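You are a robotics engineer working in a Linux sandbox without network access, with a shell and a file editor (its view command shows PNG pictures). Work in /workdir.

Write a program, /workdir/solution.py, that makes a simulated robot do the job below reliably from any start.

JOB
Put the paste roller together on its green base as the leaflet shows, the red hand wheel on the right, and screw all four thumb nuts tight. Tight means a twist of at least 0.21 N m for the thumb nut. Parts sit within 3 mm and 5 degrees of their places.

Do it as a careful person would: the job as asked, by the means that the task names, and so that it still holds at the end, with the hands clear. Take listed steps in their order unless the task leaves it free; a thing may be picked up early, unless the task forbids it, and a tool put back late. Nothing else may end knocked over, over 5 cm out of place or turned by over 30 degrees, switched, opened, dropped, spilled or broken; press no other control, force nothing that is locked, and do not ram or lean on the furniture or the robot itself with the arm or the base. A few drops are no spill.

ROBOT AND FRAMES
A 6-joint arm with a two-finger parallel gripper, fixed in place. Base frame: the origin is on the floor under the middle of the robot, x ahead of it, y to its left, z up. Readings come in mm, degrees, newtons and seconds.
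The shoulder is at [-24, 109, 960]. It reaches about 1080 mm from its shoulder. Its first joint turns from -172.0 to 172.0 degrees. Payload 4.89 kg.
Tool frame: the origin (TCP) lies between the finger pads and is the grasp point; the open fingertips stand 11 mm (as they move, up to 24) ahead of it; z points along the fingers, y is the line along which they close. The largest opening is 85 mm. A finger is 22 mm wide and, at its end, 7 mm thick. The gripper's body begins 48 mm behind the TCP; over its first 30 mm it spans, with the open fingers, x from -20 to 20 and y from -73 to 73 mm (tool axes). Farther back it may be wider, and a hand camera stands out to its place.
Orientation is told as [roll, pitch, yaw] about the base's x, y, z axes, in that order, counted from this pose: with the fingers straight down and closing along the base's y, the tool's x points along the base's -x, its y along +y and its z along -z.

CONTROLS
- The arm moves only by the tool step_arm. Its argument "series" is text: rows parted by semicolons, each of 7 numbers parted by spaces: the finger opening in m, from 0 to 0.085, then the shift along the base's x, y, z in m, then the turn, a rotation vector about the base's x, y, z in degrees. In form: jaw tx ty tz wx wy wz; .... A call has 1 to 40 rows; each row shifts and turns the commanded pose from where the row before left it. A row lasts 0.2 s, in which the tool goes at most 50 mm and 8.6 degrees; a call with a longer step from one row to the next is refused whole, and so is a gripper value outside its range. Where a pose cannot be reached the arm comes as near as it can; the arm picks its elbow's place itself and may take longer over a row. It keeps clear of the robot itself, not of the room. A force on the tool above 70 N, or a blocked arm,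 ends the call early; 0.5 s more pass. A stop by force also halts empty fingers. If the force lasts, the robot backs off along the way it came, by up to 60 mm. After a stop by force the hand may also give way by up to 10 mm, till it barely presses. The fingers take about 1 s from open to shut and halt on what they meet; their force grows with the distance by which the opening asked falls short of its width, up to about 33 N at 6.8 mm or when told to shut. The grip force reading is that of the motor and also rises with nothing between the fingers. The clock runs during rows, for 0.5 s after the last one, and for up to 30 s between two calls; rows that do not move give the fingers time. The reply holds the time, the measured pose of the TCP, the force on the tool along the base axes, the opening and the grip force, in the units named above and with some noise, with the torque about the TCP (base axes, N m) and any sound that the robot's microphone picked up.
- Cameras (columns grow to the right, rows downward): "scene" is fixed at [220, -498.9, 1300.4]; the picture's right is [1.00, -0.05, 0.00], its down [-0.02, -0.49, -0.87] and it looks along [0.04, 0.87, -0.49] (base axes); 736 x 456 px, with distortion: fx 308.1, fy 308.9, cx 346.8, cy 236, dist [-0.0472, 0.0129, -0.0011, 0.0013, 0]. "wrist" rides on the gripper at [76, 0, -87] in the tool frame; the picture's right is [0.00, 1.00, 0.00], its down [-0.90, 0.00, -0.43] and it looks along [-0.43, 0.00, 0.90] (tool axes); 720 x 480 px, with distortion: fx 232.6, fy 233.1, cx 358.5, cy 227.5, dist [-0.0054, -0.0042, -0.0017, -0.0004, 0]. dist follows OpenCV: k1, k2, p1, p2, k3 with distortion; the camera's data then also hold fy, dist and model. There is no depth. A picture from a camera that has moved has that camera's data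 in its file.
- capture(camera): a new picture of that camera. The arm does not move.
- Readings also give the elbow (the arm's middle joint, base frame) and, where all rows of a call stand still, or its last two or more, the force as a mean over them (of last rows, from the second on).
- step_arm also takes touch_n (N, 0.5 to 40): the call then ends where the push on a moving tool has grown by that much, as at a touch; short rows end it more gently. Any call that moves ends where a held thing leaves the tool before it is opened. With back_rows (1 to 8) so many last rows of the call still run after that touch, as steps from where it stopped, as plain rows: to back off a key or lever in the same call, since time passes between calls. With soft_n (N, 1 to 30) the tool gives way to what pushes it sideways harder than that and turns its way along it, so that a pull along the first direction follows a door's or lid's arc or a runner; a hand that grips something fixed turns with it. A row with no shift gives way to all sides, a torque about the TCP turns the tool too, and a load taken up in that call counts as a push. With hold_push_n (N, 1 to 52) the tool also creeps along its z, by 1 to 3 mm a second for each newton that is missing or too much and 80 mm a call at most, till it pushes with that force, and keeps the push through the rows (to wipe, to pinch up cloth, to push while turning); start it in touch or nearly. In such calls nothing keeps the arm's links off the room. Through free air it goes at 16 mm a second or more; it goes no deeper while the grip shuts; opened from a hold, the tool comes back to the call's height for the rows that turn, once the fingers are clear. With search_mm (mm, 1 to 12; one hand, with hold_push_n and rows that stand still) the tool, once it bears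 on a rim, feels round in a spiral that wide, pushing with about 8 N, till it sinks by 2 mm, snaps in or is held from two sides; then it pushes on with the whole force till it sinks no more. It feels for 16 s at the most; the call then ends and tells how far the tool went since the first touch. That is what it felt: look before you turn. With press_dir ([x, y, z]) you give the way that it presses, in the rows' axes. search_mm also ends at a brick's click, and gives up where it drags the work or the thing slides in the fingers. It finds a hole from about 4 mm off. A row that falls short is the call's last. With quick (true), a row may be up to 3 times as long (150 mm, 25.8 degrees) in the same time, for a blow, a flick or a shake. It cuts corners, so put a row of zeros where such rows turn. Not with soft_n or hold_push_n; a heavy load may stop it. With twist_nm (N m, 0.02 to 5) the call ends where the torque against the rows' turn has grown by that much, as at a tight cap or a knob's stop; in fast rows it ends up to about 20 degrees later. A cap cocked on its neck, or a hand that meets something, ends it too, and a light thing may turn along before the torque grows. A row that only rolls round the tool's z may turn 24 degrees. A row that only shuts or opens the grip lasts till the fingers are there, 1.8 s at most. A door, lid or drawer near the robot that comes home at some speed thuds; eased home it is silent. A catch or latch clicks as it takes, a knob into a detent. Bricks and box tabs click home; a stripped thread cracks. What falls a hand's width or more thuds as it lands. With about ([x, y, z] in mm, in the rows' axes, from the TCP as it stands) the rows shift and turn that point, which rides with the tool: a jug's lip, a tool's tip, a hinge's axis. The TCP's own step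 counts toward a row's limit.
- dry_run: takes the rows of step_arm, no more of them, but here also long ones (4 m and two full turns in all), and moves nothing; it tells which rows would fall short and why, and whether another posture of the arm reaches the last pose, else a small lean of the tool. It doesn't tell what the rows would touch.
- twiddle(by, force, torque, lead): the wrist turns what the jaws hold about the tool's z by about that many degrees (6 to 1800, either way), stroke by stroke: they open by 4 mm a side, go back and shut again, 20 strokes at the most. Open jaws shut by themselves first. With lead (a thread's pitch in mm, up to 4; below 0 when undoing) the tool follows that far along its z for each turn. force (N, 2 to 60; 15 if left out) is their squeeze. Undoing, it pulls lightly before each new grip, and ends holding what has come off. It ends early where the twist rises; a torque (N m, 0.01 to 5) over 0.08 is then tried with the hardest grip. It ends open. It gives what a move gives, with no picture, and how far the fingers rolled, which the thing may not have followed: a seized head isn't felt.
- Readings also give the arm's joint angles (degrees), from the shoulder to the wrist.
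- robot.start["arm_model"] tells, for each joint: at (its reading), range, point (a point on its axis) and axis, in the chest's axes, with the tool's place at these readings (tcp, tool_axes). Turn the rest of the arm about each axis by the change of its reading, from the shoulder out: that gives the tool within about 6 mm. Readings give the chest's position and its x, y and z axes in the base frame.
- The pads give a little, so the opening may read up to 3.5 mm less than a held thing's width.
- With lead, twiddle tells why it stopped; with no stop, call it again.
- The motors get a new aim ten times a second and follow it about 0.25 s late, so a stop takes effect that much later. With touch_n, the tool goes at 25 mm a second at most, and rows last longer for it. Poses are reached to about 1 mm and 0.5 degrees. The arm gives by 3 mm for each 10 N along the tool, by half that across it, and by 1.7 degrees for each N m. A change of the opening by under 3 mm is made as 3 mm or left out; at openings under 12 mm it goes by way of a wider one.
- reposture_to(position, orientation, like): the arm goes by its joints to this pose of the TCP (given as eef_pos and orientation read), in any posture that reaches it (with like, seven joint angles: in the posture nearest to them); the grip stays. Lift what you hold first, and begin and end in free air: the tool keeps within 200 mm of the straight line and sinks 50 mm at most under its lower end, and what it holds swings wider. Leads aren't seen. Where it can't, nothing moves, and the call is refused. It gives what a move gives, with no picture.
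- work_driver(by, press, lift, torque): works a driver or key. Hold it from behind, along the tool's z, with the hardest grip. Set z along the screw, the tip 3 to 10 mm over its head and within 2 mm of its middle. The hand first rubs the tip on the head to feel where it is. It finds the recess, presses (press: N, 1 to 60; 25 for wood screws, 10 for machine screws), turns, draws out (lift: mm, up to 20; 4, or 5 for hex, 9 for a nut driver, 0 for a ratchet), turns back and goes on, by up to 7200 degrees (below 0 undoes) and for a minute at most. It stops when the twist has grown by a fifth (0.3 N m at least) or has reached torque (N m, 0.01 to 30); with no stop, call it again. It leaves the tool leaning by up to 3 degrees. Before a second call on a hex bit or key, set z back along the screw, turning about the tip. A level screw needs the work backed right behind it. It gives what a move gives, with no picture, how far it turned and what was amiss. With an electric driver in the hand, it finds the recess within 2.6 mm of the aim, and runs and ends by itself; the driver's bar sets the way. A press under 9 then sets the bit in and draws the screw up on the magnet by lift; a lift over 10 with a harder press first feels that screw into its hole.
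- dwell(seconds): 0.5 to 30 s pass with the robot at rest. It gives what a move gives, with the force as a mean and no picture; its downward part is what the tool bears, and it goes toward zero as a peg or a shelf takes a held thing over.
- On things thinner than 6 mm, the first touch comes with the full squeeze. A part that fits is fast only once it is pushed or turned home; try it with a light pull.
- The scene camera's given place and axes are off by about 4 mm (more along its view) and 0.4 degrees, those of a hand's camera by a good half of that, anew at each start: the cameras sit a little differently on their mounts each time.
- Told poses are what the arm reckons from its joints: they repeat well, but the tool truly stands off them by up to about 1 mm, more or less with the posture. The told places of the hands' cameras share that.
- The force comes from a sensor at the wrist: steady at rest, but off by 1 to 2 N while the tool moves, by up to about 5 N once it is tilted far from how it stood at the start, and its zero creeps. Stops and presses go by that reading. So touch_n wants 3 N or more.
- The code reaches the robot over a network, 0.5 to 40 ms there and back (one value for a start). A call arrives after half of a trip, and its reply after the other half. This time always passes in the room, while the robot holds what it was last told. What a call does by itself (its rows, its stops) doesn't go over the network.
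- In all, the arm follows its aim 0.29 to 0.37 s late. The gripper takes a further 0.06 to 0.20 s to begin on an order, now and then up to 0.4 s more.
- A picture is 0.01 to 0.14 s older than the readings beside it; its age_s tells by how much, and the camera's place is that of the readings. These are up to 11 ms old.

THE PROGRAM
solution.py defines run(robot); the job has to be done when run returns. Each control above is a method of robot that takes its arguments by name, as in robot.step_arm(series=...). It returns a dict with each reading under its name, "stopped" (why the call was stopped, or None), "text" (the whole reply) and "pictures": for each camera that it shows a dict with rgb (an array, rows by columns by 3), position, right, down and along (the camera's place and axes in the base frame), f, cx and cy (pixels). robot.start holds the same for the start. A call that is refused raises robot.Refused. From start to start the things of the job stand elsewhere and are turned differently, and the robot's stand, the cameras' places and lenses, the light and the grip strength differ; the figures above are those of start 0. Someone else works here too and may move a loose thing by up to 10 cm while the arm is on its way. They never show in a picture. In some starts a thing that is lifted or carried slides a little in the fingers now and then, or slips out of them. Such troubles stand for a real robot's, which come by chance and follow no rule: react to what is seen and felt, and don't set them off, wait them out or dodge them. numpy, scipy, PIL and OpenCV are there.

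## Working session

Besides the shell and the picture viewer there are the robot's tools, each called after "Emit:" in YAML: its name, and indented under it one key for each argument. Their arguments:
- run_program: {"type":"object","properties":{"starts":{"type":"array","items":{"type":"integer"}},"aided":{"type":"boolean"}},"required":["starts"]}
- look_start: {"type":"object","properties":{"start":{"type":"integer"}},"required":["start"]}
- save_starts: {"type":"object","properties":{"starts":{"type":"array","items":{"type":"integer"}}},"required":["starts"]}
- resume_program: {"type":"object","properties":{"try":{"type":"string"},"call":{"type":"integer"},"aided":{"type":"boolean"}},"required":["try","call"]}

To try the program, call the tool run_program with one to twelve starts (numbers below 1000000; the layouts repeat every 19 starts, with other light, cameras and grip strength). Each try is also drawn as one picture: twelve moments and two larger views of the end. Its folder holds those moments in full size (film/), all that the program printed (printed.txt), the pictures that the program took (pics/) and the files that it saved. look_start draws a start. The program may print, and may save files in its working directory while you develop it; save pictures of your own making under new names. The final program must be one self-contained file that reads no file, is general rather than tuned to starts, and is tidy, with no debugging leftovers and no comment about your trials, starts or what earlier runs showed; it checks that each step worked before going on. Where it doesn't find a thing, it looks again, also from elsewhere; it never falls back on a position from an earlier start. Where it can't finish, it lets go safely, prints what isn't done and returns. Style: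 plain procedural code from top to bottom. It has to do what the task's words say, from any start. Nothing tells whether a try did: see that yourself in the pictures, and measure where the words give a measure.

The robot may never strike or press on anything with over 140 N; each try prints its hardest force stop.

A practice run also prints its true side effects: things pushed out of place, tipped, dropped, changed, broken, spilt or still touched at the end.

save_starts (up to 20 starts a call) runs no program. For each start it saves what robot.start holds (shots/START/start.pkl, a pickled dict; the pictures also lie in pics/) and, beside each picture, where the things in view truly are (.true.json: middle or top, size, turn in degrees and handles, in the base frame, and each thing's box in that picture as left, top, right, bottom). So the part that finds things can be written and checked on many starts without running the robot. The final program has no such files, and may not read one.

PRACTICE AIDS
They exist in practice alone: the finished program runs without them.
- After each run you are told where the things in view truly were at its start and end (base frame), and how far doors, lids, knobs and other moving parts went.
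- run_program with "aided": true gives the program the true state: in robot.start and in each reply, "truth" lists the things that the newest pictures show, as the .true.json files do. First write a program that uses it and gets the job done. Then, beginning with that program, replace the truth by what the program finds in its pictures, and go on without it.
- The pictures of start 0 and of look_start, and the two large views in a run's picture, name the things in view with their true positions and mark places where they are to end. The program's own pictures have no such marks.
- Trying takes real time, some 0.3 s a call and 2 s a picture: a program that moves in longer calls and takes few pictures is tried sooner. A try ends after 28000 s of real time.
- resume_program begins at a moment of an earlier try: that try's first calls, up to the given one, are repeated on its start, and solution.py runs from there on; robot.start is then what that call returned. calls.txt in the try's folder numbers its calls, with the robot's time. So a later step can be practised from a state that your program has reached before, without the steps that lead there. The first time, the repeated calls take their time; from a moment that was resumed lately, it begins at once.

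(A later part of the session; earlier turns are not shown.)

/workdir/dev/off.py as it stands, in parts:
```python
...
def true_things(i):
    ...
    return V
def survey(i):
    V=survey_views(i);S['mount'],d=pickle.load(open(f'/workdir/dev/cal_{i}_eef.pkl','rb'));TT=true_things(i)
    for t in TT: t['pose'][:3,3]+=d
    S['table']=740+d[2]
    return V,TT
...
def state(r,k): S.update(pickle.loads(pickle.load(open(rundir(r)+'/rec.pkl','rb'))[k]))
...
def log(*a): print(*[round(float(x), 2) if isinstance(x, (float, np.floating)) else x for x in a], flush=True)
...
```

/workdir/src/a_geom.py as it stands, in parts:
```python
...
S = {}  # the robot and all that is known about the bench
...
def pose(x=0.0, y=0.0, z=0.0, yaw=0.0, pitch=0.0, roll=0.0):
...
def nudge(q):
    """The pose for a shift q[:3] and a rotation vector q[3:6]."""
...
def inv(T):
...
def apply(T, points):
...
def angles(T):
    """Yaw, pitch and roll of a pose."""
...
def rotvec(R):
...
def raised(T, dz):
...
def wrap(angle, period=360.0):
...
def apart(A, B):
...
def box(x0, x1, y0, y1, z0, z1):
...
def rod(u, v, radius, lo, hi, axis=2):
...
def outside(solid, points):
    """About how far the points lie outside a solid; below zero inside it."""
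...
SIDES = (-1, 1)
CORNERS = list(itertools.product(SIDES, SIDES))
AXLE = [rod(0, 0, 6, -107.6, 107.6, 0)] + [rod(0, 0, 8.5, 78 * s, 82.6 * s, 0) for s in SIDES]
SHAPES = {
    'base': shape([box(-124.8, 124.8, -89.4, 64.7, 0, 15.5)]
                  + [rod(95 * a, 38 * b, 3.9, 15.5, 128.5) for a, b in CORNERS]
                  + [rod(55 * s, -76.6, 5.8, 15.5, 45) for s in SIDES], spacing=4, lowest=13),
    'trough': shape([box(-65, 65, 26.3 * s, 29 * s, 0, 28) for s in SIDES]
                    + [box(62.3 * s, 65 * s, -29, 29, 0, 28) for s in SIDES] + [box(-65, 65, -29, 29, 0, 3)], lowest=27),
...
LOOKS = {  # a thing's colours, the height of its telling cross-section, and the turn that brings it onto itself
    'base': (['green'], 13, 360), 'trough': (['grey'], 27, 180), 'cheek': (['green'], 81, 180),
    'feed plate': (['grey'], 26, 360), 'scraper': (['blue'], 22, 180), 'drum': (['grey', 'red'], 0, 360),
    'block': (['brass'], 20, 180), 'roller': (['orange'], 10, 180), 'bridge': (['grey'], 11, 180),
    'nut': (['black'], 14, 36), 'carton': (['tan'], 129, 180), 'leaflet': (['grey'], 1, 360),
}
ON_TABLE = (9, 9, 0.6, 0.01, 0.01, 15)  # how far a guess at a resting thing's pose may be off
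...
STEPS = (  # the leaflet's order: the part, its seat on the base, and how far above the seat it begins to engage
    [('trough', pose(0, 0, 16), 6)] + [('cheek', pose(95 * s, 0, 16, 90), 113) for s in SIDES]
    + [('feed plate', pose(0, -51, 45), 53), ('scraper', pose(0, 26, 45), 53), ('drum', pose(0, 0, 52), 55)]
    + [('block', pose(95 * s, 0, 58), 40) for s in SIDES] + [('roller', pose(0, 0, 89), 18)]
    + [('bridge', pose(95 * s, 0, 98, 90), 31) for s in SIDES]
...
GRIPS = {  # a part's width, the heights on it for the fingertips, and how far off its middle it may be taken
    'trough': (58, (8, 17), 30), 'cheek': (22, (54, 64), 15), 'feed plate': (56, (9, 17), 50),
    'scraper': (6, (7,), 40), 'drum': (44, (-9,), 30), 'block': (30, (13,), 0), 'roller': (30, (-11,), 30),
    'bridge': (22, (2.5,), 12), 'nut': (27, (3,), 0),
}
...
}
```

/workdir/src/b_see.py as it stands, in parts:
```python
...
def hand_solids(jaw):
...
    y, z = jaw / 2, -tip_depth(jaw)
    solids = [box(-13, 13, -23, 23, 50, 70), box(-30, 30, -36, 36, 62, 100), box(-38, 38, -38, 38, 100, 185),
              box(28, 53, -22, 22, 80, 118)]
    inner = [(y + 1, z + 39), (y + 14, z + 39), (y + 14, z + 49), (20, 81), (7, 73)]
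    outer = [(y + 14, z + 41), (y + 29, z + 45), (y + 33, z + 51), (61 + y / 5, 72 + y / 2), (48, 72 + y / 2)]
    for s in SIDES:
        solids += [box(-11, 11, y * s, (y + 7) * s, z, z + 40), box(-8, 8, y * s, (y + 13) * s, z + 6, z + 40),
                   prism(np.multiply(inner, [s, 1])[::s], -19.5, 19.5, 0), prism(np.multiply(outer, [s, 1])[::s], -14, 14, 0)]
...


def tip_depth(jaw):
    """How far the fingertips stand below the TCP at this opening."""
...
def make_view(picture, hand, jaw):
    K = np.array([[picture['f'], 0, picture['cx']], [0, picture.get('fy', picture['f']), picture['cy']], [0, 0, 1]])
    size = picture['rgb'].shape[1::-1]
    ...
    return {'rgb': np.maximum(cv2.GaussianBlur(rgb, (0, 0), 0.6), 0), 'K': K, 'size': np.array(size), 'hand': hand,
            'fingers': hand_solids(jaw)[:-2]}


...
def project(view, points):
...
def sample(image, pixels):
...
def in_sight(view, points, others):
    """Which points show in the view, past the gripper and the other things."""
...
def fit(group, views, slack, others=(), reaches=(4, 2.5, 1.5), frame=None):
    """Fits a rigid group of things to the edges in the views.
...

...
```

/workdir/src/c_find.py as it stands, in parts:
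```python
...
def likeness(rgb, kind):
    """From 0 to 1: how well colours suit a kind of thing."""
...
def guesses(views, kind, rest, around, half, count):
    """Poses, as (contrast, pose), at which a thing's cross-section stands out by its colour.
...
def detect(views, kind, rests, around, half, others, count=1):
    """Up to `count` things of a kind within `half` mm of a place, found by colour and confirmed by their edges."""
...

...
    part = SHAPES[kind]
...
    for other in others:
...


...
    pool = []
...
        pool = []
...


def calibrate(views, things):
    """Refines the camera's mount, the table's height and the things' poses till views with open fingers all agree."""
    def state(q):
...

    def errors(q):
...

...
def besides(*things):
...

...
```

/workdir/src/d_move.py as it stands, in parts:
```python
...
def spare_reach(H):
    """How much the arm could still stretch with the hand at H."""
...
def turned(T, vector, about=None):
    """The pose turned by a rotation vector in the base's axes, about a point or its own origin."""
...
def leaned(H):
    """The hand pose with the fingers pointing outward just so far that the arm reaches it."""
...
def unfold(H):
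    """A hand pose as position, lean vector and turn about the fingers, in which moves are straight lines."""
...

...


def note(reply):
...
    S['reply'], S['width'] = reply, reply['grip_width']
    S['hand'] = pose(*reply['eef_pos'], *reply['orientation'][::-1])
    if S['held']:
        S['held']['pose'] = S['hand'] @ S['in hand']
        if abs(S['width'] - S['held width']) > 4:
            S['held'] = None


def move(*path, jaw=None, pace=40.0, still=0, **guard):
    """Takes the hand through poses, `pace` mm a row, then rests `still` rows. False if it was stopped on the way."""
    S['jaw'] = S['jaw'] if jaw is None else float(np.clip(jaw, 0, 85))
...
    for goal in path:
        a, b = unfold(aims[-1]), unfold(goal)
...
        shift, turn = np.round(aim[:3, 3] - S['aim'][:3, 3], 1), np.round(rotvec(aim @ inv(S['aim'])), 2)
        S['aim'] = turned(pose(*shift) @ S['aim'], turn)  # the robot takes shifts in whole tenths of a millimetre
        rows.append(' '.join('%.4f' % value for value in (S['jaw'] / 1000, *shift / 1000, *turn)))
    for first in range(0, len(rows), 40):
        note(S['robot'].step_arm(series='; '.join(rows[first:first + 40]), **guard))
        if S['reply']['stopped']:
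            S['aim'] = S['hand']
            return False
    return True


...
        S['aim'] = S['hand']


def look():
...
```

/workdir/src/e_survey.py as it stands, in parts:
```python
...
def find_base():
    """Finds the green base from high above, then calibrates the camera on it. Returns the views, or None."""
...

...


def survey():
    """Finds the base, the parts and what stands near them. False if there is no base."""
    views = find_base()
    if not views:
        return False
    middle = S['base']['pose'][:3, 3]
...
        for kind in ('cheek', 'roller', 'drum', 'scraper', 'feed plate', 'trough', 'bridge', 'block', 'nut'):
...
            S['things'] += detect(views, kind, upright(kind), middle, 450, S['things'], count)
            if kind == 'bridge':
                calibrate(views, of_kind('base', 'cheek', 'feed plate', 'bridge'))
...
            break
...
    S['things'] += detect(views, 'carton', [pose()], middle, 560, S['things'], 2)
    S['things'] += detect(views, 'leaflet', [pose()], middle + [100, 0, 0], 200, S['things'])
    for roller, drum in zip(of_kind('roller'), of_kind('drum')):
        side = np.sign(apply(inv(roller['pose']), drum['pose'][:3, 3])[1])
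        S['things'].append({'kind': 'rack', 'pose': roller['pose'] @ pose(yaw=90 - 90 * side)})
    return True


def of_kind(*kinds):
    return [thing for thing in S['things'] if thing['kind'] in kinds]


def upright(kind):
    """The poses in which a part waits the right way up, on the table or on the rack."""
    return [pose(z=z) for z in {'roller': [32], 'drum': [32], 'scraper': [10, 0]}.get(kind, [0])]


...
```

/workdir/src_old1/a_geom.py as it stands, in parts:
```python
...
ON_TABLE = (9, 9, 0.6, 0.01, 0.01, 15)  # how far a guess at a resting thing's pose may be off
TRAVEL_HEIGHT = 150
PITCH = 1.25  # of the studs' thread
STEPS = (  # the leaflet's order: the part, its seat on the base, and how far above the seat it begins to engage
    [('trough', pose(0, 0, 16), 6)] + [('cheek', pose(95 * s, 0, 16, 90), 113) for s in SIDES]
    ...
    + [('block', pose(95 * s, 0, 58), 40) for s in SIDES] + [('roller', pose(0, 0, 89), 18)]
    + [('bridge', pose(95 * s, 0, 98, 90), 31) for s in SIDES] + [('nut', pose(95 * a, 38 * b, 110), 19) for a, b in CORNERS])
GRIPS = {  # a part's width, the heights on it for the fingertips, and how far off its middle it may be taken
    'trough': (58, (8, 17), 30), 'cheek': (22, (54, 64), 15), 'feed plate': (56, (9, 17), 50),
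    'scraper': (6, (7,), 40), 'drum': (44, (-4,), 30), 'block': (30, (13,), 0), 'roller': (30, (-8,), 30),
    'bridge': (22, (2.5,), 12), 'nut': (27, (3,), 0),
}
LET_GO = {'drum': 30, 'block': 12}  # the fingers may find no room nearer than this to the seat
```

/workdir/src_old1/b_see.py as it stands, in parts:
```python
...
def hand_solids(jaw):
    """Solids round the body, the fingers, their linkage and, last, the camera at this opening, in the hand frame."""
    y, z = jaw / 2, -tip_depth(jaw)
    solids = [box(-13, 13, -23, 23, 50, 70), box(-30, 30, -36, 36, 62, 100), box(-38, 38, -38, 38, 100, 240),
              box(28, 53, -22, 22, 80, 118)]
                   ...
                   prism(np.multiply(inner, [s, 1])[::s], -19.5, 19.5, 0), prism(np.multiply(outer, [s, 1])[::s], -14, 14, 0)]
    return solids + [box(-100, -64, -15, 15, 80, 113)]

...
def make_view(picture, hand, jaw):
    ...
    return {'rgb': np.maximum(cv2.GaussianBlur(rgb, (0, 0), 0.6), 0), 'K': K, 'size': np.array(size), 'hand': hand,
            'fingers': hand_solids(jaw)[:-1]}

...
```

```bash
cd /workdir && cp -r src src_old1
python - <<'E'
p='/workdir/src/a_geom.py';s=open(p).read()
s=s.replace("TRAVEL_HEIGHT = 150\nPITCH = 1.25  # of the studs' thread\n","""TRAVEL_HEIGHT, CARRY_HEIGHT = 150, 38  # above the table, of the empty hand and of a part
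PITCH, RUN_DOWN = 1.25, 7  # the studs' thread, and how far a nut goes down it
""")
s=s.replace("""for s in SIDES] + [('nut', pose(95 * a, 38 * b, 110), 19) for a, b in CORNERS])""","""for s in SIDES]
    + [('nut', pose(95 * a, 38 * b, 110 + RUN_DOWN), 12) for a, b in CORNERS])""")
s=s.replace("LET_GO = {'drum': 30, 'block': 12}  # the fingers may find no room nearer than this to the seat\n","""LET_GO = {'drum': 34, 'block': 12}  # the fingers may find no room nearer than this to the seat
EITHER_WAY_UP = ('block', 'bridge', 'nut')
FALLEN = {  # the pitch and roll at which a part may lie on the table, other than as it is laid out
    'trough': [(0, 90), (0, 180), (90, 0)], 'cheek': [(0, 90), (0, 180), (90, 0)], 'feed plate': [(0, 180)],
    'scraper': [(0, 90), (0, 180)], 'drum': [(-1.8, 0)], 'block': [(0, 90), (90, 0)], 'roller': [(0, 0)],
    'bridge': [(0, 90)], 'nut': [(0, 90)],
}
""")
s=s.replace("'drum': (44, (-4,), 30)","'drum': (44, (-9,), 30)").replace("'roller': (30, (-8,), 30)","'roller': (30, (-11,), 30)")
open(p,'w').write(s)

p='/workdir/src/b_see.py';s=open(p).read()
s=s.replace('"""Solids round the body, the fingers, their linkage and, last, the camera at this opening, in the hand frame."""','"""Solids round the body, the fingers at this opening and, last, the camera and the wrist, in the hand frame."""')
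s=s.replace("box(-38, 38, -38, 38, 100, 240)","box(-38, 38, -38, 38, 100, 185)")
s=s.replace("return solids + [box(-100, -64, -15, 15, 80, 113)]","return solids + [box(-100, -64, -15, 15, 80, 113), rod(0, 0, 62, 185, 305)]")
s=s.replace("hand_solids(jaw)[:-1]","hand_solids(jaw)[:-2]")
s+='''

def best_fit(thing, starts, views, slack, frame=None):
    """The best of the fits of a thing that begin at these poses; of equal ones, the first."""
    fits = [fit([{**thing, 'pose': T}], views, slack, besides(thing), (6, 4, 2.5, 1.5), frame) for T in starts]
    return max(fits, key=lambda result: result[1] - 0.005 * apart(result[0], starts[0]))
'''
open(p,'w').write(s)

p='/workdir/src/c_find.py';s=open(p).read()
s=s.replace('''def calibrate(views''','''def credit(views, kind, T, slack, others):
    """Fits a guess at a part's pose. Returns how well its edges and colours bear it out, and the fitted pose."""
    part = SHAPES[kind]
    others = [other for other in others if other['kind'] in ('base', 'leaflet') or apart(other['pose'], T) < 220]
    T, share, edges = fit([{'kind': kind, 'pose': T}], views, slack, others, (6, 4, 2.5, 1.5),
                          pose(*apply(T, middle_of(kind))))
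    inner = apply(T, part['points'] - 1.5 * (part['n1'] + part['n2']))[::max(1, len(part['points']) // 100)]
    buried = inner[:, 2] < S['table'] - 1
    for other in others:
        local = apply(inv(other['pose']), inner)
        for solid in SHAPES[other['kind']]['solids'] * (other['kind'] != 'rack'):
            buried |= outside(solid, local) < -0.5
    shown = np.concatenate([likeness(sample(view['rgb'], project(view, inner)), kind)[in_sight(view, inner, others)]
                            for view in views])
    colour = shown.sum() / (len(shown) + 0.1 * len(inner) * len(views))
    return share * edges / (edges + 15) * np.sqrt(colour) * max(0, 1 - 3 * buried.mean()), T


def hunt(views, kind, seeds, others):
    """The best (credit, pose) for a part that may lie anyhow, by trying changes to the best poses so far."""
    random, centre = np.random.default_rng(0), pose(*middle_of(kind))
    size = np.ptp(SHAPES[kind]['corners'], axis=0)
    spread = np.r_[8, 8, 8, np.minimum(30, 1000 / np.maximum(np.roll(size, 1), np.roll(size, 2)))]
    pool = []
    for scale in (1, 1, 1, 0.7, 0.7, 0.4, 0.4, 0):
        ranked = sorted(pool + [credit(views, kind, T, (6,) * 6, others) for T in seeds], key=lambda entry: -entry[0])
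        pool = []
        for score, T in ranked:
            if len(pool) < 6 and all(apart(T @ centre, other @ centre) > 6 for _, other in pool):
                pool.append((score, T))
        seeds = [T @ centre @ nudge(random.normal(size=6) * spread * scale) @ inv(centre)
                 for (_, T), count in zip(pool, (16, 10, 6, 6, 4, 4)) for _ in range(count)]
    return max(pool, key=lambda entry: entry[0], default=(0, None))


def calibrate(views''')
s+='''

def middle_of(kind):
    corners = SHAPES[kind]['corners']
    return (corners.min(0) + corners.max(0)) / 2
'''
open(p,'w').write(s)

p='/workdir/src/d_move.py';s=open(p).read()
s=s[:s.index('def note(')]+'''def fold(q):
    return nudge(q) @ pose(yaw=q[6])


def note(reply):
    """Takes over the readings, and with them whether the part is still held."""
    S['reply'], S['width'] = reply, reply['grip_width']
    S['hand'] = pose(*reply['eef_pos'], *reply['orientation'][::-1])
    if S['held']:
        S['held']['pose'] = S['hand'] @ S['in hand']
        if abs(S['width'] - S['held width']) > 4:
            S['held'] = None


def move(*path, jaw=None, pace=40.0, still=0, **guard):
    """Takes the hand through poses, `pace` mm a row, then rests `still` rows. False if it was stopped on the way."""
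    S['jaw'] = S['jaw'] if jaw is None else float(np.clip(jaw, 0, 85))
    aims, rows, spin = [S['aim']], [], 22 if guard.get('quick') else min(7, pace / 2)
    for goal in path:
        a, b = unfold(aims[-1]), unfold(goal)
        count = int(np.ceil(max(np.linalg.norm(b[:3] - a[:3]) / pace, np.linalg.norm(b[3:] - a[3:]) / spin) - 0.01))
        aims += [fold(q) for q in np.linspace(a, b, count + 1)[1:]]
    for aim in aims[1:] + aims[-1:] * still:
        shift, turn = np.round(aim[:3, 3] - S['aim'][:3, 3], 1), np.round(rotvec(aim @ inv(S['aim'])), 2)
        S['aim'] = turned(pose(*shift) @ S['aim'], turn)  # the robot takes shifts in whole tenths of a millimetre
        rows.append(' '.join('%.4f' % value for value in (S['jaw'] / 1000, *shift / 1000, *turn)))
    for first in range(0, len(rows), 40):
        note(S['robot'].step_arm(series='; '.join(rows[first:first + 40]), **guard))
        if S['reply']['stopped']:
            S['aim'] = S['hand']
            return False
    return True


def renew_aim():
    """With the hand free and at rest: takes its measured pose for the commanded one if the two have come apart."""
    if apart(S['aim'], S['hand']) > 1.4 or np.linalg.norm(rotvec(S['aim'] @ inv(S['hand']))) > 0.8:
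        S['aim'] = S['hand']


def look():
    """A view through the wrist camera; the arm has to be at rest."""
    return make_view(S['robot'].capture(camera='wrist')['pictures']['wrist'], S['hand'], S['width'])


def hand_points(jaw):
    """Points on the surface of the hand."""
    points = []
    for solid in hand_solids(min(jaw, 85)):
        low, high = solid['corners'].min(0), solid['corners'].max(0)
        counts = np.ceil((high - low) / (5 if low[2] < 90 else 12)).astype(int) + 1
        grid = np.array(list(itertools.product(*map(np.linspace, low, high, counts))))
        points += [solid['corners'], grid[abs(outside(solid, grid) + 0.5) < 2]]
    return np.vstack(points)


def cells(points):
    """The cells of the bench's map under these points, as column and row."""
    return np.clip(np.round(points[:, :2] / 5 + [0, 160]), 0, 319).astype(np.int32)


def skyline(things):
    """A map of the bench with the height of the things, each widened by 15 mm."""
    heights = np.full((320, 320), S['table'], np.float32)
    solids = [apply(thing['pose'], solid['corners']) for thing in things for solid in SHAPES[thing['kind']]['solids']]
    for corners in sorted(solids, key=lambda corners: corners[:, 2].max()):
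        cv2.fillConvexPoly(heights, cv2.convexHull(cells(corners)), float(corners[:, 2].max()))
    return cv2.dilate(heights, np.ones((7, 7)))


def route(stops, pace):
    """Hand poses along straight lines over the stops, as low as the hand and what it holds clear all things."""
    line = [unfold(stops[0])]
    for stop in stops[1:]:
        way = unfold(stop) - line[-1]
        count = int(max(np.hypot(*way[:2]) / pace, np.linalg.norm(way[3:]) / 7) + 1)
        line += list(np.linspace(line[-1], line[-1] + way, count + 1)[1:])
    line, points = np.array(line), hand_points(S['jaw'] if S['held'] else 85)
    if S['held']:
        points = np.vstack([points, apply(S['in hand'], SHAPES[S['held']['kind']]['points'])])
    floor = np.maximum(skyline(besides(S['held'], *of_kind('leaflet'))) + (12 if S['held'] else 30),
                       S['table'] + (CARRY_HEIGHT if S['held'] else TRAVEL_HEIGHT))
    needed = []
    for q in line:
        there = apply(leaned(fold(q)), points)
        needed.append(q[2] + (floor[tuple(cells(there).T[::-1])] - there[:, 2]).max())
    needed[0], needed[-1] = max(needed[0], line[0, 2]), max(needed[-1], line[-1, 2])
    steps = np.arange(len(line))
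    line[:, 2] = (needed - 1.7 * pace * abs(steps[:, None] - steps)).max(1)
    return [fold(q) for q in line]


def plumb(H, z):
    """Poses from H straight up or down to the height z, leaning where the arm has to."""
    rise = z - H[2, 3]
    return [leaned(raised(H, dz)) for dz in np.linspace(0, rise, int(abs(rise) / 40) + 2)[1:]]


def travel(*stops, jaw=None):
    """Up, across over the stops and down to the last one, ending at rest; the opening changes on the way across."""
    pace, held = (20 if S['held'] else 40), S['held']
    across = route([S['aim'], *stops], pace)
    if not move(*plumb(S['aim'], across[0][2, 3]), pace=pace) or S['held'] is not held:
        return False
    renew_aim()
    path = [leaned(H) for H in across[1:]] + plumb(across[-1], stops[-1][2, 3])
    return move(*path, jaw=jaw, pace=pace, still=3) and S['held'] is held


def look_from(H):
    travel(H, jaw=85)
    if S['width'] < 83:
        move(still=3)
    return look()
'''
open(p,'w').write(s)

p='/workdir/src/e_survey.py';s=open(p).read()
s=s[:s.index('def survey(')]+'''def bench_views(shift):
    """Views that cover the bench round the base, from places that lie `shift` mm off the usual ones."""
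    middle = pose(*S['base']['pose'][:3, 3] + [-shift, shift, 240 - shift / 2])
    return [look_from(middle @ pose(x, y)) for x, y in ((10, -200), (0, -380), (-170, -300), (-190, 0), (-170, 260), (0, 260))]


def survey():
    """Finds the base, the parts and what stands near them. False if there is no base."""
    views = find_base()
    if not views:
        return False
    middle = S['base']['pose'][:3, 3]
    for shift in (0, 60):
        views += bench_views(shift)
        for kind in ('cheek', 'roller', 'drum', 'scraper', 'feed plate', 'trough', 'bridge', 'block', 'nut'):
            count = sum(step[0] == kind for step in STEPS) - len(of_kind(kind))
            S['things'] += detect(views, kind, upright(kind), middle, 450, S['things'], count)
            if kind == 'bridge':
                calibrate(views, of_kind('base', 'cheek', 'feed plate', 'bridge'))
        if len(S['things']) > len(STEPS):
            break
    S['bench'] = cv2.convexHull(cells(np.array([thing['pose'][:3, 3] for thing in S['things']])))
    S['things'] += detect(views, 'carton', [pose()], middle, 560, S['things'], 2)
    S['things'] += detect(views, 'leaflet', [pose()], middle + [100, 0, 0], 200, S['things'])
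    for roller, drum in zip(of_kind('roller'), of_kind('drum')):
        side = np.sign(apply(inv(roller['pose']), drum['pose'][:3, 3])[1])
        S['things'].append({'kind': 'rack', 'pose': roller['pose'] @ pose(yaw=90 - 90 * side)})
    return True


def of_kind(*kinds):
    return [thing for thing in S['things'] if thing['kind'] in kinds]


def upright(kind):
    """The poses in which a part waits the right way up, on the table or on the rack."""
    return [pose(z=z) for z in {'roller': [32], 'drum': [32], 'scraper': [10, 0]}.get(kind, [0])]


def resting(kind, turn):
    """The pose of a part that rests, turned this way, with its middle over the origin of the table top."""
    return pose(*-apply(turn, middle_of(kind))[:2], -apply(turn, SHAPES[kind]['corners'])[:, 2].min()) @ turn


def righted(kind, T):
    """Of the poses in which a part looks as it does at T, the one nearest to upright."""
    centre = pose(*middle_of(kind))
    rolls = [-angles(T)[2]] if kind in ('drum', 'roller') else [0, 180 * (kind in EITHER_WAY_UP)]
    alike = [T @ centre @ pose(yaw=yaw, roll=roll) @ inv(centre) for roll in rolls for yaw in range(0, 360, LOOKS[kind][2])]
    return max(alike, key=lambda T: T[2, 2] + 0.01 * T[2, 1])


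def locate(views, kind, around, half, seats):
    """The best (credit, pose) for a part within `half` mm of a place: on the table, on other things or at a seat."""
    rests = upright(kind) + [resting(kind, pose(pitch=pitch, roll=roll)) for pitch, roll in FALLEN[kind]]
    others, heights = S['things'], cv2.dilate(skyline(besides(*of_kind('leaflet'))), np.ones((9, 9))) - S['table']
    plain = [T for rest in rests for _, T in guesses(views, kind, rest, around, half, 8)] + seats[:1]
    perched = [T for rest, dz in itertools.product(rests, (12, 28, 50, 72, 98))
               for _, T in guesses(views, kind, raised(rest, dz), around, half, 4)
               if heights[tuple(cells(T[None, :3, 3])[0, ::-1])] > dz - 10]
    best = max((credit(views, kind, T, ON_TABLE, others) for T in plain), key=lambda entry: entry[0])
    free = hunt(views, kind, [best[1]] + plain + perched + seats, others)
    log('locate', kind, best[0], best[1][:3, 3], angles(best[1]), free[0], free[1][:3, 3], angles(free[1]))
    return free if free[0] > 1.12 * best[0] else best


def find_again(kind, place, seats, doubts):
    """Looks for a part: from above a place, from all round it, then over the whole bench. None if it isn't found.

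    The first `doubts` of these looks do not count as enough.
    """
    x, y = place[:2, 3]
    above, views = pose(min(x, S['base']['pose'][0, 3] + 10), y, S['table'] + 190), []
    for stage, spots in enumerate((((0, -55, 0, 30), (0, 55, 0, -30), (-45, 0, 0, 0)),
                                   ((-40, -150, 0, 0), (-120, 0, 0, 0), (-40, 150, 0, 0)), None)):
        views += [look_from(above @ pose(*spot)) for spot in spots] if spots else bench_views(30)
        mark('locate %s' % kind)
        score, T = locate(views, kind, place[:3, 3], (140, 260, 600)[stage], seats)
        if score > (0.36 if kind == 'drum' else 0.48) - 0.05 * stage and stage >= min(doubts, 2):
            S['things'].append({'kind': kind, 'pose': righted(kind, T)})
            log('found', kind, apply(T, middle_of(kind)), angles(righted(kind, T)), score)
            return S['things'][-1]
    return None
'''
open(p,'w').write(s)
E
cat > src/f_pick.py <<'E'


# ---------------------------------------------------------------- choosing a grasp

def room(points, things):
    """How far, up to 10 mm, points stay clear of the things and of the space under them."""
    least = 10.0
    for thing in things:
        corners = apply(thing['pose'], SHAPES[thing['kind']]['corners'])
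        near = (points < corners.max(0) + 10).all(1) & (points[:, :2] > corners.min(0)[:2] - 10).all(1)
        local = apply(inv(thing['pose']), points[near])
        for solid in SHAPES[thing['kind']]['solids'] * bool(len(local)):
            upper = solid['normals'] @ thing['pose'][2, :3] > -0.25
            least = (local @ solid['normals'][upper].T - solid['limits'][upper]).max(1).min(initial=least)
    return least


def strain(H, points, things, lean_cost=1):
    """The cost of having the hand at H: for leaning to reach it, for a twisted wrist and for tight room."""
    reached = leaned(H)
    lean, yaw = np.linalg.norm(rotvec(reached @ inv(H))), abs(unfold(H)[6])
    if yaw > 135 or H[2, 2] < 0.45:
        return np.inf
    points = apply(reached, points)
    gap = min(room(points, things), 8 * (points[:, 2].min() - S['table']))
    return lean_cost * lean + (yaw / 90) ** 2 + max(0, 7 - gap) / 4 + 2 * max(0, 3 - gap) ** 2


def opening(thing, G, width, hands):
    """The cost of taking a part with the hand at G in its frame, and the better of the openings in `hands` for it."""
    return min((strain(thing['pose'] @ G, points, besides(thing)) + (width + 12 - jaw) / 2, jaw)
               for jaw, points in hands.items())


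def hands_for(width):
    return {jaw: hand_points(jaw) for jaw in (width + 12, width + 5)}


def grasps(kind):
    """All ways to take a part across its width, as (cost, the hand's pose in the part's frame), cheapest first."""
    width, heights, span = GRIPS[kind]
    top = SHAPES[kind]['corners'][:, 2].max() if heights[0] > 0 else 0
    ways = []
    for yaw, height, shift, pitch in itertools.product(
            range(0, 360, min(LOOKS[kind][2], 180)), heights, np.unique(np.linspace(-span, span, 2 * (span // 10) + 1)),
            range(-30, 31, 5)):
        tip = height + 11 * abs(np.sin(np.radians(pitch))) * (heights[0] > 0)
        along = shift - (top - tip) / 2 * np.tan(np.radians(pitch))
        G = pose(yaw=yaw + 90 * (kind == 'block')) @ pose(along, 0, tip, 0, pitch) @ pose(z=tip_depth(width))
        ways.append((abs(pitch) / 10 + abs(shift) / 15 + (height - heights[0]) / 8, G))
    return sorted(ways, key=lambda way: way[0])


def sweep(H, stud):
    """The hand poses, 6 degrees apart and clockwise about a stud, that join on to H and that the arm reaches."""
    def onward(step):
        poses = (turned(H, [0, 0, step * k], stud) for k in range(1, 40))
        return list(itertools.takewhile(lambda P: spare_reach(P) >= 0 and abs(unfold(P)[6]) < 115, poses))
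    return onward(6)[::-1] + [H] + onward(-6)


def choose_grasp(thing, seat, entry):
    """The best plan for taking a part and seating it: its cost, the grasp, width and opening, and the part's goal."""
    kind, best = thing['kind'], {'cost': np.inf}
    width = GRIPS[kind][0]
    hands, leaving = hands_for(width), hand_points(width + 7)
    for cost, G in grasps(kind) * bool(thing['pose'][2, 2] > 0.7):
        if cost >= best['cost']:
            break
        goal = min((seat @ pose(yaw=turn) for turn in range(0, 360, LOOKS[kind][2])),
                   key=lambda goal: abs(unfold(goal @ G)[6]) - min(0, spare_reach(raised(goal @ G, entry))))
        taking, jaw = opening(thing, G, width, hands)
        cost += taking + failures(thing['pose'] @ G)
        if cost < best['cost']:
            cost += strain(raised(goal @ G, LET_GO.get(kind, 0)), leaving, besides(thing), 0)
            cost += max(0, -spare_reach(raised(goal @ G, entry + 8)))
            cost += max(0, 19 - len(sweep(goal @ G, seat[:3, 3]))) if kind == 'nut' else 0
        if cost < best['cost']:
            best = {'cost': cost, 'thing': thing, 'grasp': G, 'width': width, 'jaw': jaw, 'goal': goal}
    return best


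def failures(H):
    """A cost for gripping at H again when that has gone wrong before."""
    return 3 * sum(apart(H, other) + np.linalg.norm(rotvec(H @ inv(other))) < 9 for other in S['bad grips'])


def turns_left(kind, up):
    """How many quarter turns between the fingers bring a part upright that lies with its own axis `up` upward."""
    if abs(up[2]) > 0.7:
        return 0 if up[2] > 0 or kind in EITHER_WAY_UP else 2
    return 1 if abs(up[0]) > 0.7 or np.ptp(SHAPES[kind]['corners'][:, 0]) < 83 else 2


def turning_grasps(kind, T):
    """Ways to take a part that lies at T and set it down a quarter turn nearer to upright or, at a cost, as it lay.

    Each is (cost, the hand's pose in the part's frame, the width, the part's pose at rest afterwards).
    """
    axes, size = np.vstack([np.eye(3), -np.eye(3)]), np.ptp(SHAPES[kind]['corners'], axis=0)
    size[1:] = GRIPS[kind][0] if kind == 'drum' else size[1:]
    up, ways = axes[(axes @ T[2, :3]).argmax()], []
    for across, quarter in itertools.product(axes[(axes @ up == 0) & (abs(axes) @ size < 83)], (90, -90, 0)):
        F = pose(*middle_of(kind))
        F[:3, :3] = np.c_[np.cross(across, up), across, up]
        length, width, height = size @ abs(F[:3, :3])
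        after = inv(F @ pose(pitch=quarter))
        if quarter and turns_left(kind, after[2, :3]) >= turns_left(kind, up):
            continue
        for skew, shift in itertools.product((0, -15, 15), {0, *np.multiply(SIDES, length // 100 * 15)}):
            pitch = quarter / 2 + skew
            sin, cos, sin_after = np.sin(np.radians([pitch, 90 - pitch, pitch - quarter]))
            out = max(min(length / 2 / (abs(sin) + 1e-6), height / 2 / cos) - 18, -10)
            x, z = out * sin + shift, max(out * cos, 1.2 + 11 * abs(sin) - height / 2)
            if quarter:
                x = np.sign(quarter) * max(np.sign(quarter) * x, 1.2 + 11 * abs(sin_after) - length / 2)
            ways.append((8 * (quarter == 0) + abs(skew) / 15 + abs(shift) / 10,
                         F @ pose(x, 0, z, 0, pitch) @ pose(z=tip_depth(width)), width, resting(kind, after)))
    return ways


def choose_turn(thing):
    """The best plan for taking a part that cannot be seated as it lies, so as to lay it down in a better way."""
    plans, hands = [], {}
    for cost, G, width, rest in turning_grasps(thing['kind'], thing['pose']):
        hands[width] = hands.get(width) or hands_for(width)
        taking, jaw = opening(thing, G, width, hands[width])
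        cost += taking + failures(thing['pose'] @ G) + 99 * (apply(rest @ G, hands[width][jaw])[:, 2].min() < 0.5)
        plans.append({'cost': cost, 'thing': thing, 'grasp': G, 'width': width, 'jaw': jaw, 'rest': rest})
    return min(plans, key=lambda plan: plan['cost'])


def free_place(rest):
    """The best pose on the table for the held part, lying as in `rest`: with room to let go and to take it again."""
    kind, others, points = S['held']['kind'], besides(S['held']), hand_points(S['width'] + 12)
    bench = cv2.erode(cv2.fillConvexPoly(np.zeros((320, 320), np.uint8), S['bench'], 1), np.ones((9, 9)))
    space = cv2.distanceTransform((skyline(others) < S['table'] + 1).astype(np.uint8), cv2.DIST_L2, 5) * bench
    places = []
    for _ in range(4):
        column, row = cv2.minMaxLoc(space)[3]
        cv2.circle(space, (column, row), 10, 0, -1)
        for yaw in range(0, 360, 30):
            P = pose(5 * column, 5 * (row - 160), S['table'], yaw) @ rest
            crowding = 10 - room(apply(P, SHAPES[kind]['points']), others)
            places.append((strain(P @ inv(S['in hand']), points, others, 5) + crowding ** 2 + apart(P, S['hand']) / 200, P))
    best = (np.inf, places[0][1])
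    for cost, P in sorted(places, key=lambda place: place[0])[:16]:
        if cost < best[0]:
            again = choose_turn({**S['held'], 'pose': righted(kind, P)})['cost']
            best = min(best, (cost + again, P), key=lambda place: place[0])
    log('place', best[0], best[1][:3, 3], unfold(best[1] @ inv(S['in hand'])))
    return best[1]
E
cat > src/g_work.py <<'E'


# ---------------------------------------------------------------- taking, seating and setting down a part

def assembly():
    return [thing for thing in S['things'] if thing.get('placed')]


def take(plan):
    """Grips a part as planned. False if it is not there, or the fingers do not close on it as they should."""
    thing, G, width = plan['thing'], plan['grasp'], plan['width']
    H = thing['pose'] @ G
    top = apply(thing['pose'], SHAPES[thing['kind']]['corners'])[:, 2].max()
    hover = max(50, top + 15 - apply(H, hand_points(plan['jaw']))[:, 2].min())
    if not travel(raised(H, hover), jaw=plan['jaw']):
        return False
    starts = [turned(pose(x, y) @ thing['pose'], [0, 0, yaw])
              for x, y, yaw in [(0, 0, 0), *itertools.product((-3, 3), (-3, 3), (-1.5, 1.5))]]
    T, share, edges = best_fit(thing, starts, [look()], ON_TABLE)
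    log('refit', thing['kind'], T[:3, 3] - thing['pose'][:3, 3], rotvec(T @ inv(thing['pose'])), share, edges)
    if share < 0.42 or edges < 20:
        return False
    thing['pose'], H = T, leaned(T @ G)
    move(leaned(raised(H, hover - 12)), H, pace=5, touch_n=8)
    if apart(S['hand'], H) < 2.5:
        move(jaw=width - 9, still=2)
    log('grip', S['width'], S['reply']['finger_force'])
    if abs(S['width'] - width) < 2.5 and S['reply']['finger_force'] > 8:
        view, between = look(), S['hand'] @ pose(z=-15)
        T = fit([thing], [view], (1, 0.3, 0.5, 0.2, 0.2, 0.3), besides(thing), frame=between)[0]
        seen, held_share, _ = fit([{**thing, 'pose': T}], [view], IN_HAND, besides(thing), frame=between)
        log('held', (inv(S['hand']) @ T @ G)[:3, 3], rotvec(inv(S['hand']) @ T @ G), held_share)
        if held_share > 0.5 * share:
            S.update({'held': thing, 'held width': S['width'], 'in hand': inv(S['hand']) @ T, 'seen': inv(S['hand']) @ seen})
            return True
    log('BAD grip')
    S['bad grips'].append(H)
    move(jaw=plan['jaw'], still=2)
    return False


def see_held(view, gain):
    """Follows the part if it has slid in the fingers: if, slid, it fits the view better by `gain`."""
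    between, before = S['hand'] @ pose(z=-15), S['hand'] @ S['seen']
    starts = [between @ pose(0, 0, z, 0, pitch) @ inv(between) @ before for z in (0, -4, -8, -12) for pitch in (0, -5, 5)]
    same = best_fit(S['held'], [before], [view], (0.1, 0.2, 0.1, 0.1, 0.1, 0.2), between)[1]
    T, share, _ = best_fit(S['held'], starts, [view], IN_HAND, between)
    log('slid?', S['held']['kind'], (inv(between) @ T @ inv(before) @ between)[:3, 3], rotvec(inv(between) @ T @ inv(before) @ between), same, share)
    if share > same + gain:
        log('SLID')
        S['in hand'], S['seen'] = inv(S['hand']) @ T @ inv(S['seen']) @ S['in hand'], inv(S['hand']) @ T
        S['held']['pose'] = S['hand'] @ S['in hand']


def see_assembly(view):
    """The level shift and turn that bring the assembly, as it is known, to where the view shows it."""
    T, share, _ = fit(assembly(), [view], (1, 1, 1, 0.01, 0.01, 0.2), besides(*assembly()), (4, 2.5, 1.5))
    log('assembly', T[:3, 3] - S['base']['pose'][:3, 3], rotvec(T @ inv(S['base']['pose'])), share)
    return raised(T, S['base']['pose'][2, 3] - T[2, 3]) @ inv(S['base']['pose']) if share > 0.35 else pose()


def lower(H, tolerance):
    """Lowers the held part till the hand is at H, feeling for the way in where it catches more than `tolerance` above."""
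    for _ in range(6):
        before = S['hand'][2, 3]
        move(raised(H, -1.5), pace=3, touch_n=7)
        log('down', S['hand'][:3, 3] - H[:3, 3], rotvec(inv(H) @ S['hand']))
        short, stuck = S['hand'][2, 3] - H[2, 3], S['hand'][2, 3] > before - 1.5
        if not S['held'] or short < (tolerance if stuck else 2.5):
            return bool(S['held'])
        if stuck:
            mark('stuck')
            move(still=2, hold_push_n=8, search_mm=3.5, press_dir=[0, 0, -1])
            S['aim'] = S['hand']
            log('searched', S['hand'][:3, 3] - H[:3, 3], rotvec(inv(H) @ S['hand']))
            if not S['held'] or S['hand'][2, 3] > before - 3:
                return False
            H = pose(*S['hand'][:2, 3] - H[:2, 3]) @ H
    return False


def let_go(spare):
    move(jaw=S['held width'] + spare, still=2)
    S['held'] = None
    renew_aim()


def seat_part(goal, entry):
    """Carries the held part round the assembly to its seat, lowers it and lets go. False if it doesn't get there."""
    thing, base = S['held'], S['base']['pose']
    (x, y, _), side = apply(inv(base), thing['pose'][:3, 3]), apply(inv(base), goal[:3, 3])[0] / 95
    hover = raised(goal @ inv(S['in hand']), entry + 12)
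    in_front = pose(*(apply(base, [150 * side, -140, 0]) - goal[:3, 3])[:2]) @ hover
    direct = x * side > 130 or (abs(x) < 130 and y > -140)
    if not travel(*[in_front] * (not direct), hover):
        return False
    for gain in (0.1, 0.02):
        view = look()
        see_held(view, gain)
        H = see_assembly(view) @ goal @ inv(S['in hand'])
        points = hand_points(S['width'] + 7)
        clear = next((dz for dz in range(entry) if room(apply(raised(H, dz), points), besides(thing)) > 1.2), 0)
        move(raised(H, entry + 4), pace=5, still=2)
        if S['held'] and lower(raised(H, clear + 2 * (clear > 0)), 2.5 if entry < 10 else 7):
            let_go(7)
            thing['pose'] = goal
            return True
        if not S['held'] or not move(raised(S['aim'], H[2, 3] + entry + 12 - S['aim'][2, 3]), pace=5, still=3):
            break
        renew_aim()
    return False


def set_down(rest):
    """Lays the held part on a free place of the table, lying as in `rest`, and lets go."""
    thing, place = S['held'], free_place(rest)
    log('PUT', thing['kind'])
    if travel(raised(place @ inv(S['in hand']), 20)):
        see_held(look(), 0.1)
        H = place @ inv(S['in hand'])
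        move(raised(H, 14), pace=5)
        move(raised(H, -8), pace=2, touch_n=4)
    if not S['held']:
        return False
    let_go(12)
    thing['pose'] = righted(thing['kind'], place)
    return True


def at_seat(kind, T, seat):
    """Whether a part at T sits within 3 mm and 5 degrees of its seat; a nut may be anywhere on its thread."""
    off = inv(seat) @ righted(kind, T)
    yaw, pitch, roll = angles(off)
    if kind == 'nut':
        return np.hypot(*off[:2, 3]) < 3 and -RUN_DOWN - 3 < off[2, 3] < 4
    return np.linalg.norm(off[:3, 3]) < 3 and np.linalg.norm([wrap(yaw, LOOKS[kind][2]), pitch, roll]) < 5


def seen_at_seat(thing, seat):
    """Lifts the hand off a part that it has let go of, and looks whether that sits on its seat."""
    T, share, _ = best_fit(thing, [thing['pose']], [look_from(raised(S['aim'], S['table'] + 180 - S['aim'][2, 3]))], (2,) * 6)
    log('seated?', thing['kind'], (inv(thing['pose']) @ T)[:3, 3], rotvec(inv(thing['pose']) @ T), share)
    return share > 0.45 and at_seat(thing['kind'], T, seat)


def fit_part(kind, seat, entry):
    """Brings a part of this kind onto a seat, going after it if it is moved or slips. Returns it, or None."""
    seats, doubts = [raised(seat, dz) for dz in range(0, entry + 1, 10)], 0
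    for _ in range(10):
        mark(kind)
        loose = [thing for thing in of_kind(kind) if not thing.get('placed')]
        place = seat
        if loose:
            plan = min((choose_grasp(thing, seat, entry) for thing in loose), key=lambda plan: plan['cost'])
            if plan['cost'] > 20:
                turn = min(map(choose_turn, loose), key=lambda plan: plan['cost'])
                plan = turn if turn['cost'] + 10 < plan['cost'] or 'goal' not in plan else plan
            thing = plan['thing']
            log('STEP' if 'goal' in plan else 'TURN', kind, plan['cost'], plan['grasp'][:3, 3], angles(plan['grasp']), plan['width'], plan['jaw'])
            taken = take(plan)
            doubts = 0 if taken else doubts + 1
            if taken and 'goal' in plan and seat_part(plan['goal'], entry) and seen_at_seat(thing, seat):
                return thing
            if S['held'] and set_down(plan.get('rest', resting(kind, pose()))):
                continue
            S['things'], place = besides(thing), thing['pose']
        log('AGAIN', kind)
        thing = find_again(kind, place, seats, doubts - 1)
        if not thing and not loose:
            break
        if thing and at_seat(kind, thing['pose'], seat):
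            return thing
    return None


# ---------------------------------------------------------------- screwing a nut down

def twist(stud):
    """The torque in N m with which a nut resists being tightened."""
    lever = (S['hand'][:3, 3] - stud) / 1000
    return S['reply']['wrist_torque'][2] + np.cross(lever, S['reply']['ft_force'])[2]


def is_tight(stud):
    """Turns the gripped nut on in small steps. True if it twice bears clearly more than the twist asked for."""
    twists = [0, 0]
    while len(twists) < 15 and sorted(twists)[-2] < TIGHT + 0.15:
        move(turned(S['aim'], [0, 0, -3], stud), still=2)
        twists.append(twist(stud))
    log('twist', np.array(twists))
    return sorted(twists)[-2] > TIGHT + 0.07


def screw_down(nut, seat):
    """Turns a nut down its stud, stroke by stroke, till it is tight. False if it doesn't end tight on its bridge."""
    stud, width, turn, tight = seat[:3, 3], GRIPS['nut'][0], 0, False
    nut['pose'] = pose(*stud, angles(nut['pose'])[0])
    hands = [nut['pose'] @ G for _, G in grasps('nut')]
    arcs = [sweep(H, stud) for H in hands if abs(unfold(H)[6]) < 40 and spare_reach(H) >= 0]
    arc = max(arcs, key=lambda arc: min(len(arc), 19))
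    arc = arc[(len(arc) - 1) % 6:]  # whole tenths of a turn, so that the pads meet two flats each time
    level = bool(arc[0][2, 2] > 0.9999)
    if not (travel(raised(arc[0], 25), jaw=width + 8) and move(arc[0], pace=5, touch_n=8)):
        return False
    while not tight and turn < 3300:
        stroke = [raised(H, -min(RUN_DOWN, 0.7 + PITCH * (turn + 6 * k) / 360)) for k, H in enumerate(arc)]
        brisk = level and turn < 1600
        move(jaw=width - 9, still=1)
        if abs(S['width'] - width) > 2.5:
            break
        tight = not move(*stroke[-1 if brisk else 1:], twist_nm=TIGHT + 0.04, quick=brisk) and is_tight(stud)
        turn += 6 * (len(arc) - 1)
        move(jaw=width + 8, still=1)
        if not tight:
            move(*[raised(H, stroke[-1][2, 3] - H[2, 3]) for H in arc[::-1][-1 if level else 1:]], quick=level)
    move(jaw=width + 8, still=1)
    views = [look_from(pose(*stud + [-15, 25 * s, 60], -35 * s)) for s in SIDES]
    starts = [pose(*stud - [0, 0, dz], yaw) for dz in (RUN_DOWN, RUN_DOWN / 2, 0) for yaw in (0, 12, 24)]
    nut['pose'], share, _ = best_fit(nut, starts, views, (1, 1, 3, 0.01, 0.01, 9))
    log('screwed', tight, turn, nut['pose'][:3, 3] - stud, share)
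    return tight and share > 0.35 and nut['pose'][2, 3] < stud[2] - RUN_DOWN + 3


# ---------------------------------------------------------------- the job

def begin(robot):
    S.update({'robot': robot, 'held': None, 'jaw': 85.0, 'table': 740.0, 'things': [], 'bad grips': [], 'done': 0})
    note(robot.start)
    picture = robot.start['pictures']['wrist']
    told = pose(*picture['position'])
    told[:3, :3] = Rotation.from_matrix(np.c_[picture['right'], picture['down'], picture['along']]).as_matrix()
    S['aim'], S['mount'] = S['hand'], inv(S['hand']) @ told
    S['shoulder'] = np.add(robot.start['chest position'], robot.start['arm_model']['point'][0])


def assemble():
    """Goes through the leaflet's steps for as long as each one works."""
    for kind, seat, entry in STEPS[S['done']:]:
        seat = S['base']['pose'] @ seat
        thing = fit_part(kind, seat, entry)
        if not thing or (kind == 'nut' and not (screw_down(thing, seat) or screw_down(thing, seat))):
            log('FAILED', kind)
            return
        thing['placed'] = True
        S['done'] += 1


def run(robot):
    begin(robot)
    try:
        if survey():
            assemble()
    except robot.Refused as refusal:
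        print('The robot refused a move:', refusal)
        S['aim'] = S['hand']
    if S['held']:
        set_down(resting(S['held']['kind'], pose()))
    travel(pose(S['hand'][0, 3] - 100, S['hand'][1, 3], S['table'] + 280), jaw=85)
    if S['done'] < len(STEPS):
        print('Not done:', ', '.join(step[0] for step in STEPS[S['done']:]))
    else:
        print('The paste roller is together and its four nuts are tight.')
E
python - <<'E'
p='/workdir/src/a_geom.py';s=open(p).read()
s=s.replace("TRAVEL_HEIGHT, CARRY","IN_HAND = (3, 0.2, 3, 0.1, 3, 0.2)  # the same for a part between the fingers\nTIGHT = 0.21  # N m\nTRAVEL_HEIGHT, CARRY")
open(p,'w').write(s)
p='/workdir/dev/off.py';s=open(p).read()
s+="def mark(*a): pass\n"
open(p,'w').write(s)
E
cat > dev/noscrew.py <<'E'


def screw_down(nut, seat):
    return True
E
cat > dev/dropper.py <<'E'


# practice only: opens the jaws once for each part, somewhere on its way
_move0, _seat0, DROP = move, seat_part, {'rows': None, 'done': set()}
def seat_part(goal, entry):
    rng = np.random.default_rng(int(S['base']['pose'][0, 3] * 1000) + S['done'])
    DROP['rows'] = int(rng.integers(1, 32)) if S['done'] not in DROP['done'] and rng.random() < DROP_P.get(S['held']['kind'], 0) else None
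    DROP['done'].add(S['done'])
    try: return _seat0(goal, entry)
    finally: DROP['rows'] = None
class _Dropping:
    def __init__(self, r): self.r = r
    def step_arm(self, series, **k):
        rows = series.split('; ')
        if DROP['rows'] is None or not S['held'] or k: return self.r.step_arm(series=series, **k)
        n = DROP['rows']
        if n >= len(rows):
            DROP['rows'] -= len(rows); return self.r.step_arm(series=series, **k)
        DROP['rows'] = None
        r = self.r.step_arm(series='; '.join(rows[:n] + ['%.4f ' % (min(85, S['held width'] + 4) / 1000) + w.split(' ', 1)[1] for w in (rows[n:n + 3] + ['0 0 0 0 0 0 0'] * 3)[:4]]))
        log('BAD luck: dropped', S['held']['kind'], 'row', n, apply(inv(S['base']['pose']), r['eef_pos']))
        r = self.r.step_arm(series='%.4f 0 0 0 0 0 0' % (S['jaw'] / 1000)); r['stopped'] = 'dropped'
        return r
def move(*a, **k):
    r = S['robot']; S['robot'] = _Dropping(r)
    try: return _move0(*a, **k)
    finally: S['robot'] = r
DROP_P = dict.fromkeys(GRIPS, 0.5)
E
dev/build.sh; cd dev; cat > t15.py <<'E'
"""planner check on all layouts, from the true places"""
from off import *
state('018_3',12);extra=[(t['kind'],inv(S['base']['pose'])@t['pose']) for t in of_kind('leaflet')]
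for i in map(int,sys.argv[1:]):
    T=true_things(i);S['things']=[t for t in T if t['kind'] in GRIPS or t['kind']=='base'];S['base']=of_kind('base')[0];S['base']['placed']=True;S['table']=740;S['held']=None;S['bad grips']=[]
    b=S['base']['pose'][:3,3]
    S['things']+=[{'kind':'leaflet','pose':pose(b[0]+98,b[1],740,-90)},{'kind':'carton','pose':pose(b[0]-45,b[1]-500,740,0)}]
    for roller, drum in zip(of_kind('roller'), of_kind('drum')):
        side = np.sign(apply(inv(roller['pose']), drum['pose'][:3, 3])[1]);S['things'].append({'kind': 'rack', 'pose': roller['pose'] @ pose(yaw=90 - 90 * side)})
    out=[];t0=time.time()
    for kind,seat,entry in STEPS:
        seat=S['base']['pose']@seat;loose=[t for t in of_kind(kind) if not t.get('placed')]
        if not loose: out.append(kind+'?');S['things'].append({'kind':kind,'pose':seat,'placed':True});continue
        p=min((choose_grasp(t,seat,entry) for t in loose),key=lambda p:p['cost']);H=p['thing']['pose']@p['grasp']
        if p['cost']>4: out.append('%s %.0f (lean %.0f pitch %.0f gap %.1f jaw+%d turn %.0f)'%(kind,p['cost'],np.linalg.norm(rotvec(leaned(H)@inv(H))),angles(p['grasp'])[1],room(apply(leaned(H),hand_points(p['jaw'])),besides(p['thing'])),p['jaw']-p['width'],choose_turn(p['thing'])['cost']))
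        p['thing'].update(pose=p['goal'],placed=True)
    print(i,round(time.time()-t0),*out)
E
python t15.py $(seq 0 18)
```

```text
1224 solution.py
0 3
1 7 scraper 6 (lean 0 pitch -0 gap 10.0 jaw+12 turn 8)
2 3
3 3
4 3
5 3
6 7
7 3
8 3
9 3
10 3
11 9 feed plate 5 (lean 1 pitch -15 gap 9.8 jaw+12 turn 16) scraper 10 (lean 0 pitch -5 gap 10.0 jaw+12 turn 8)
12 3
13 3
14 6 cheek 13 (lean 12 pitch -5 gap 10.0 jaw+12 turn 22)
15 3
16 5
17 8 feed plate 6 (lean 0 pitch -0 gap 4.5 jaw+12 turn 118)
18 3
```

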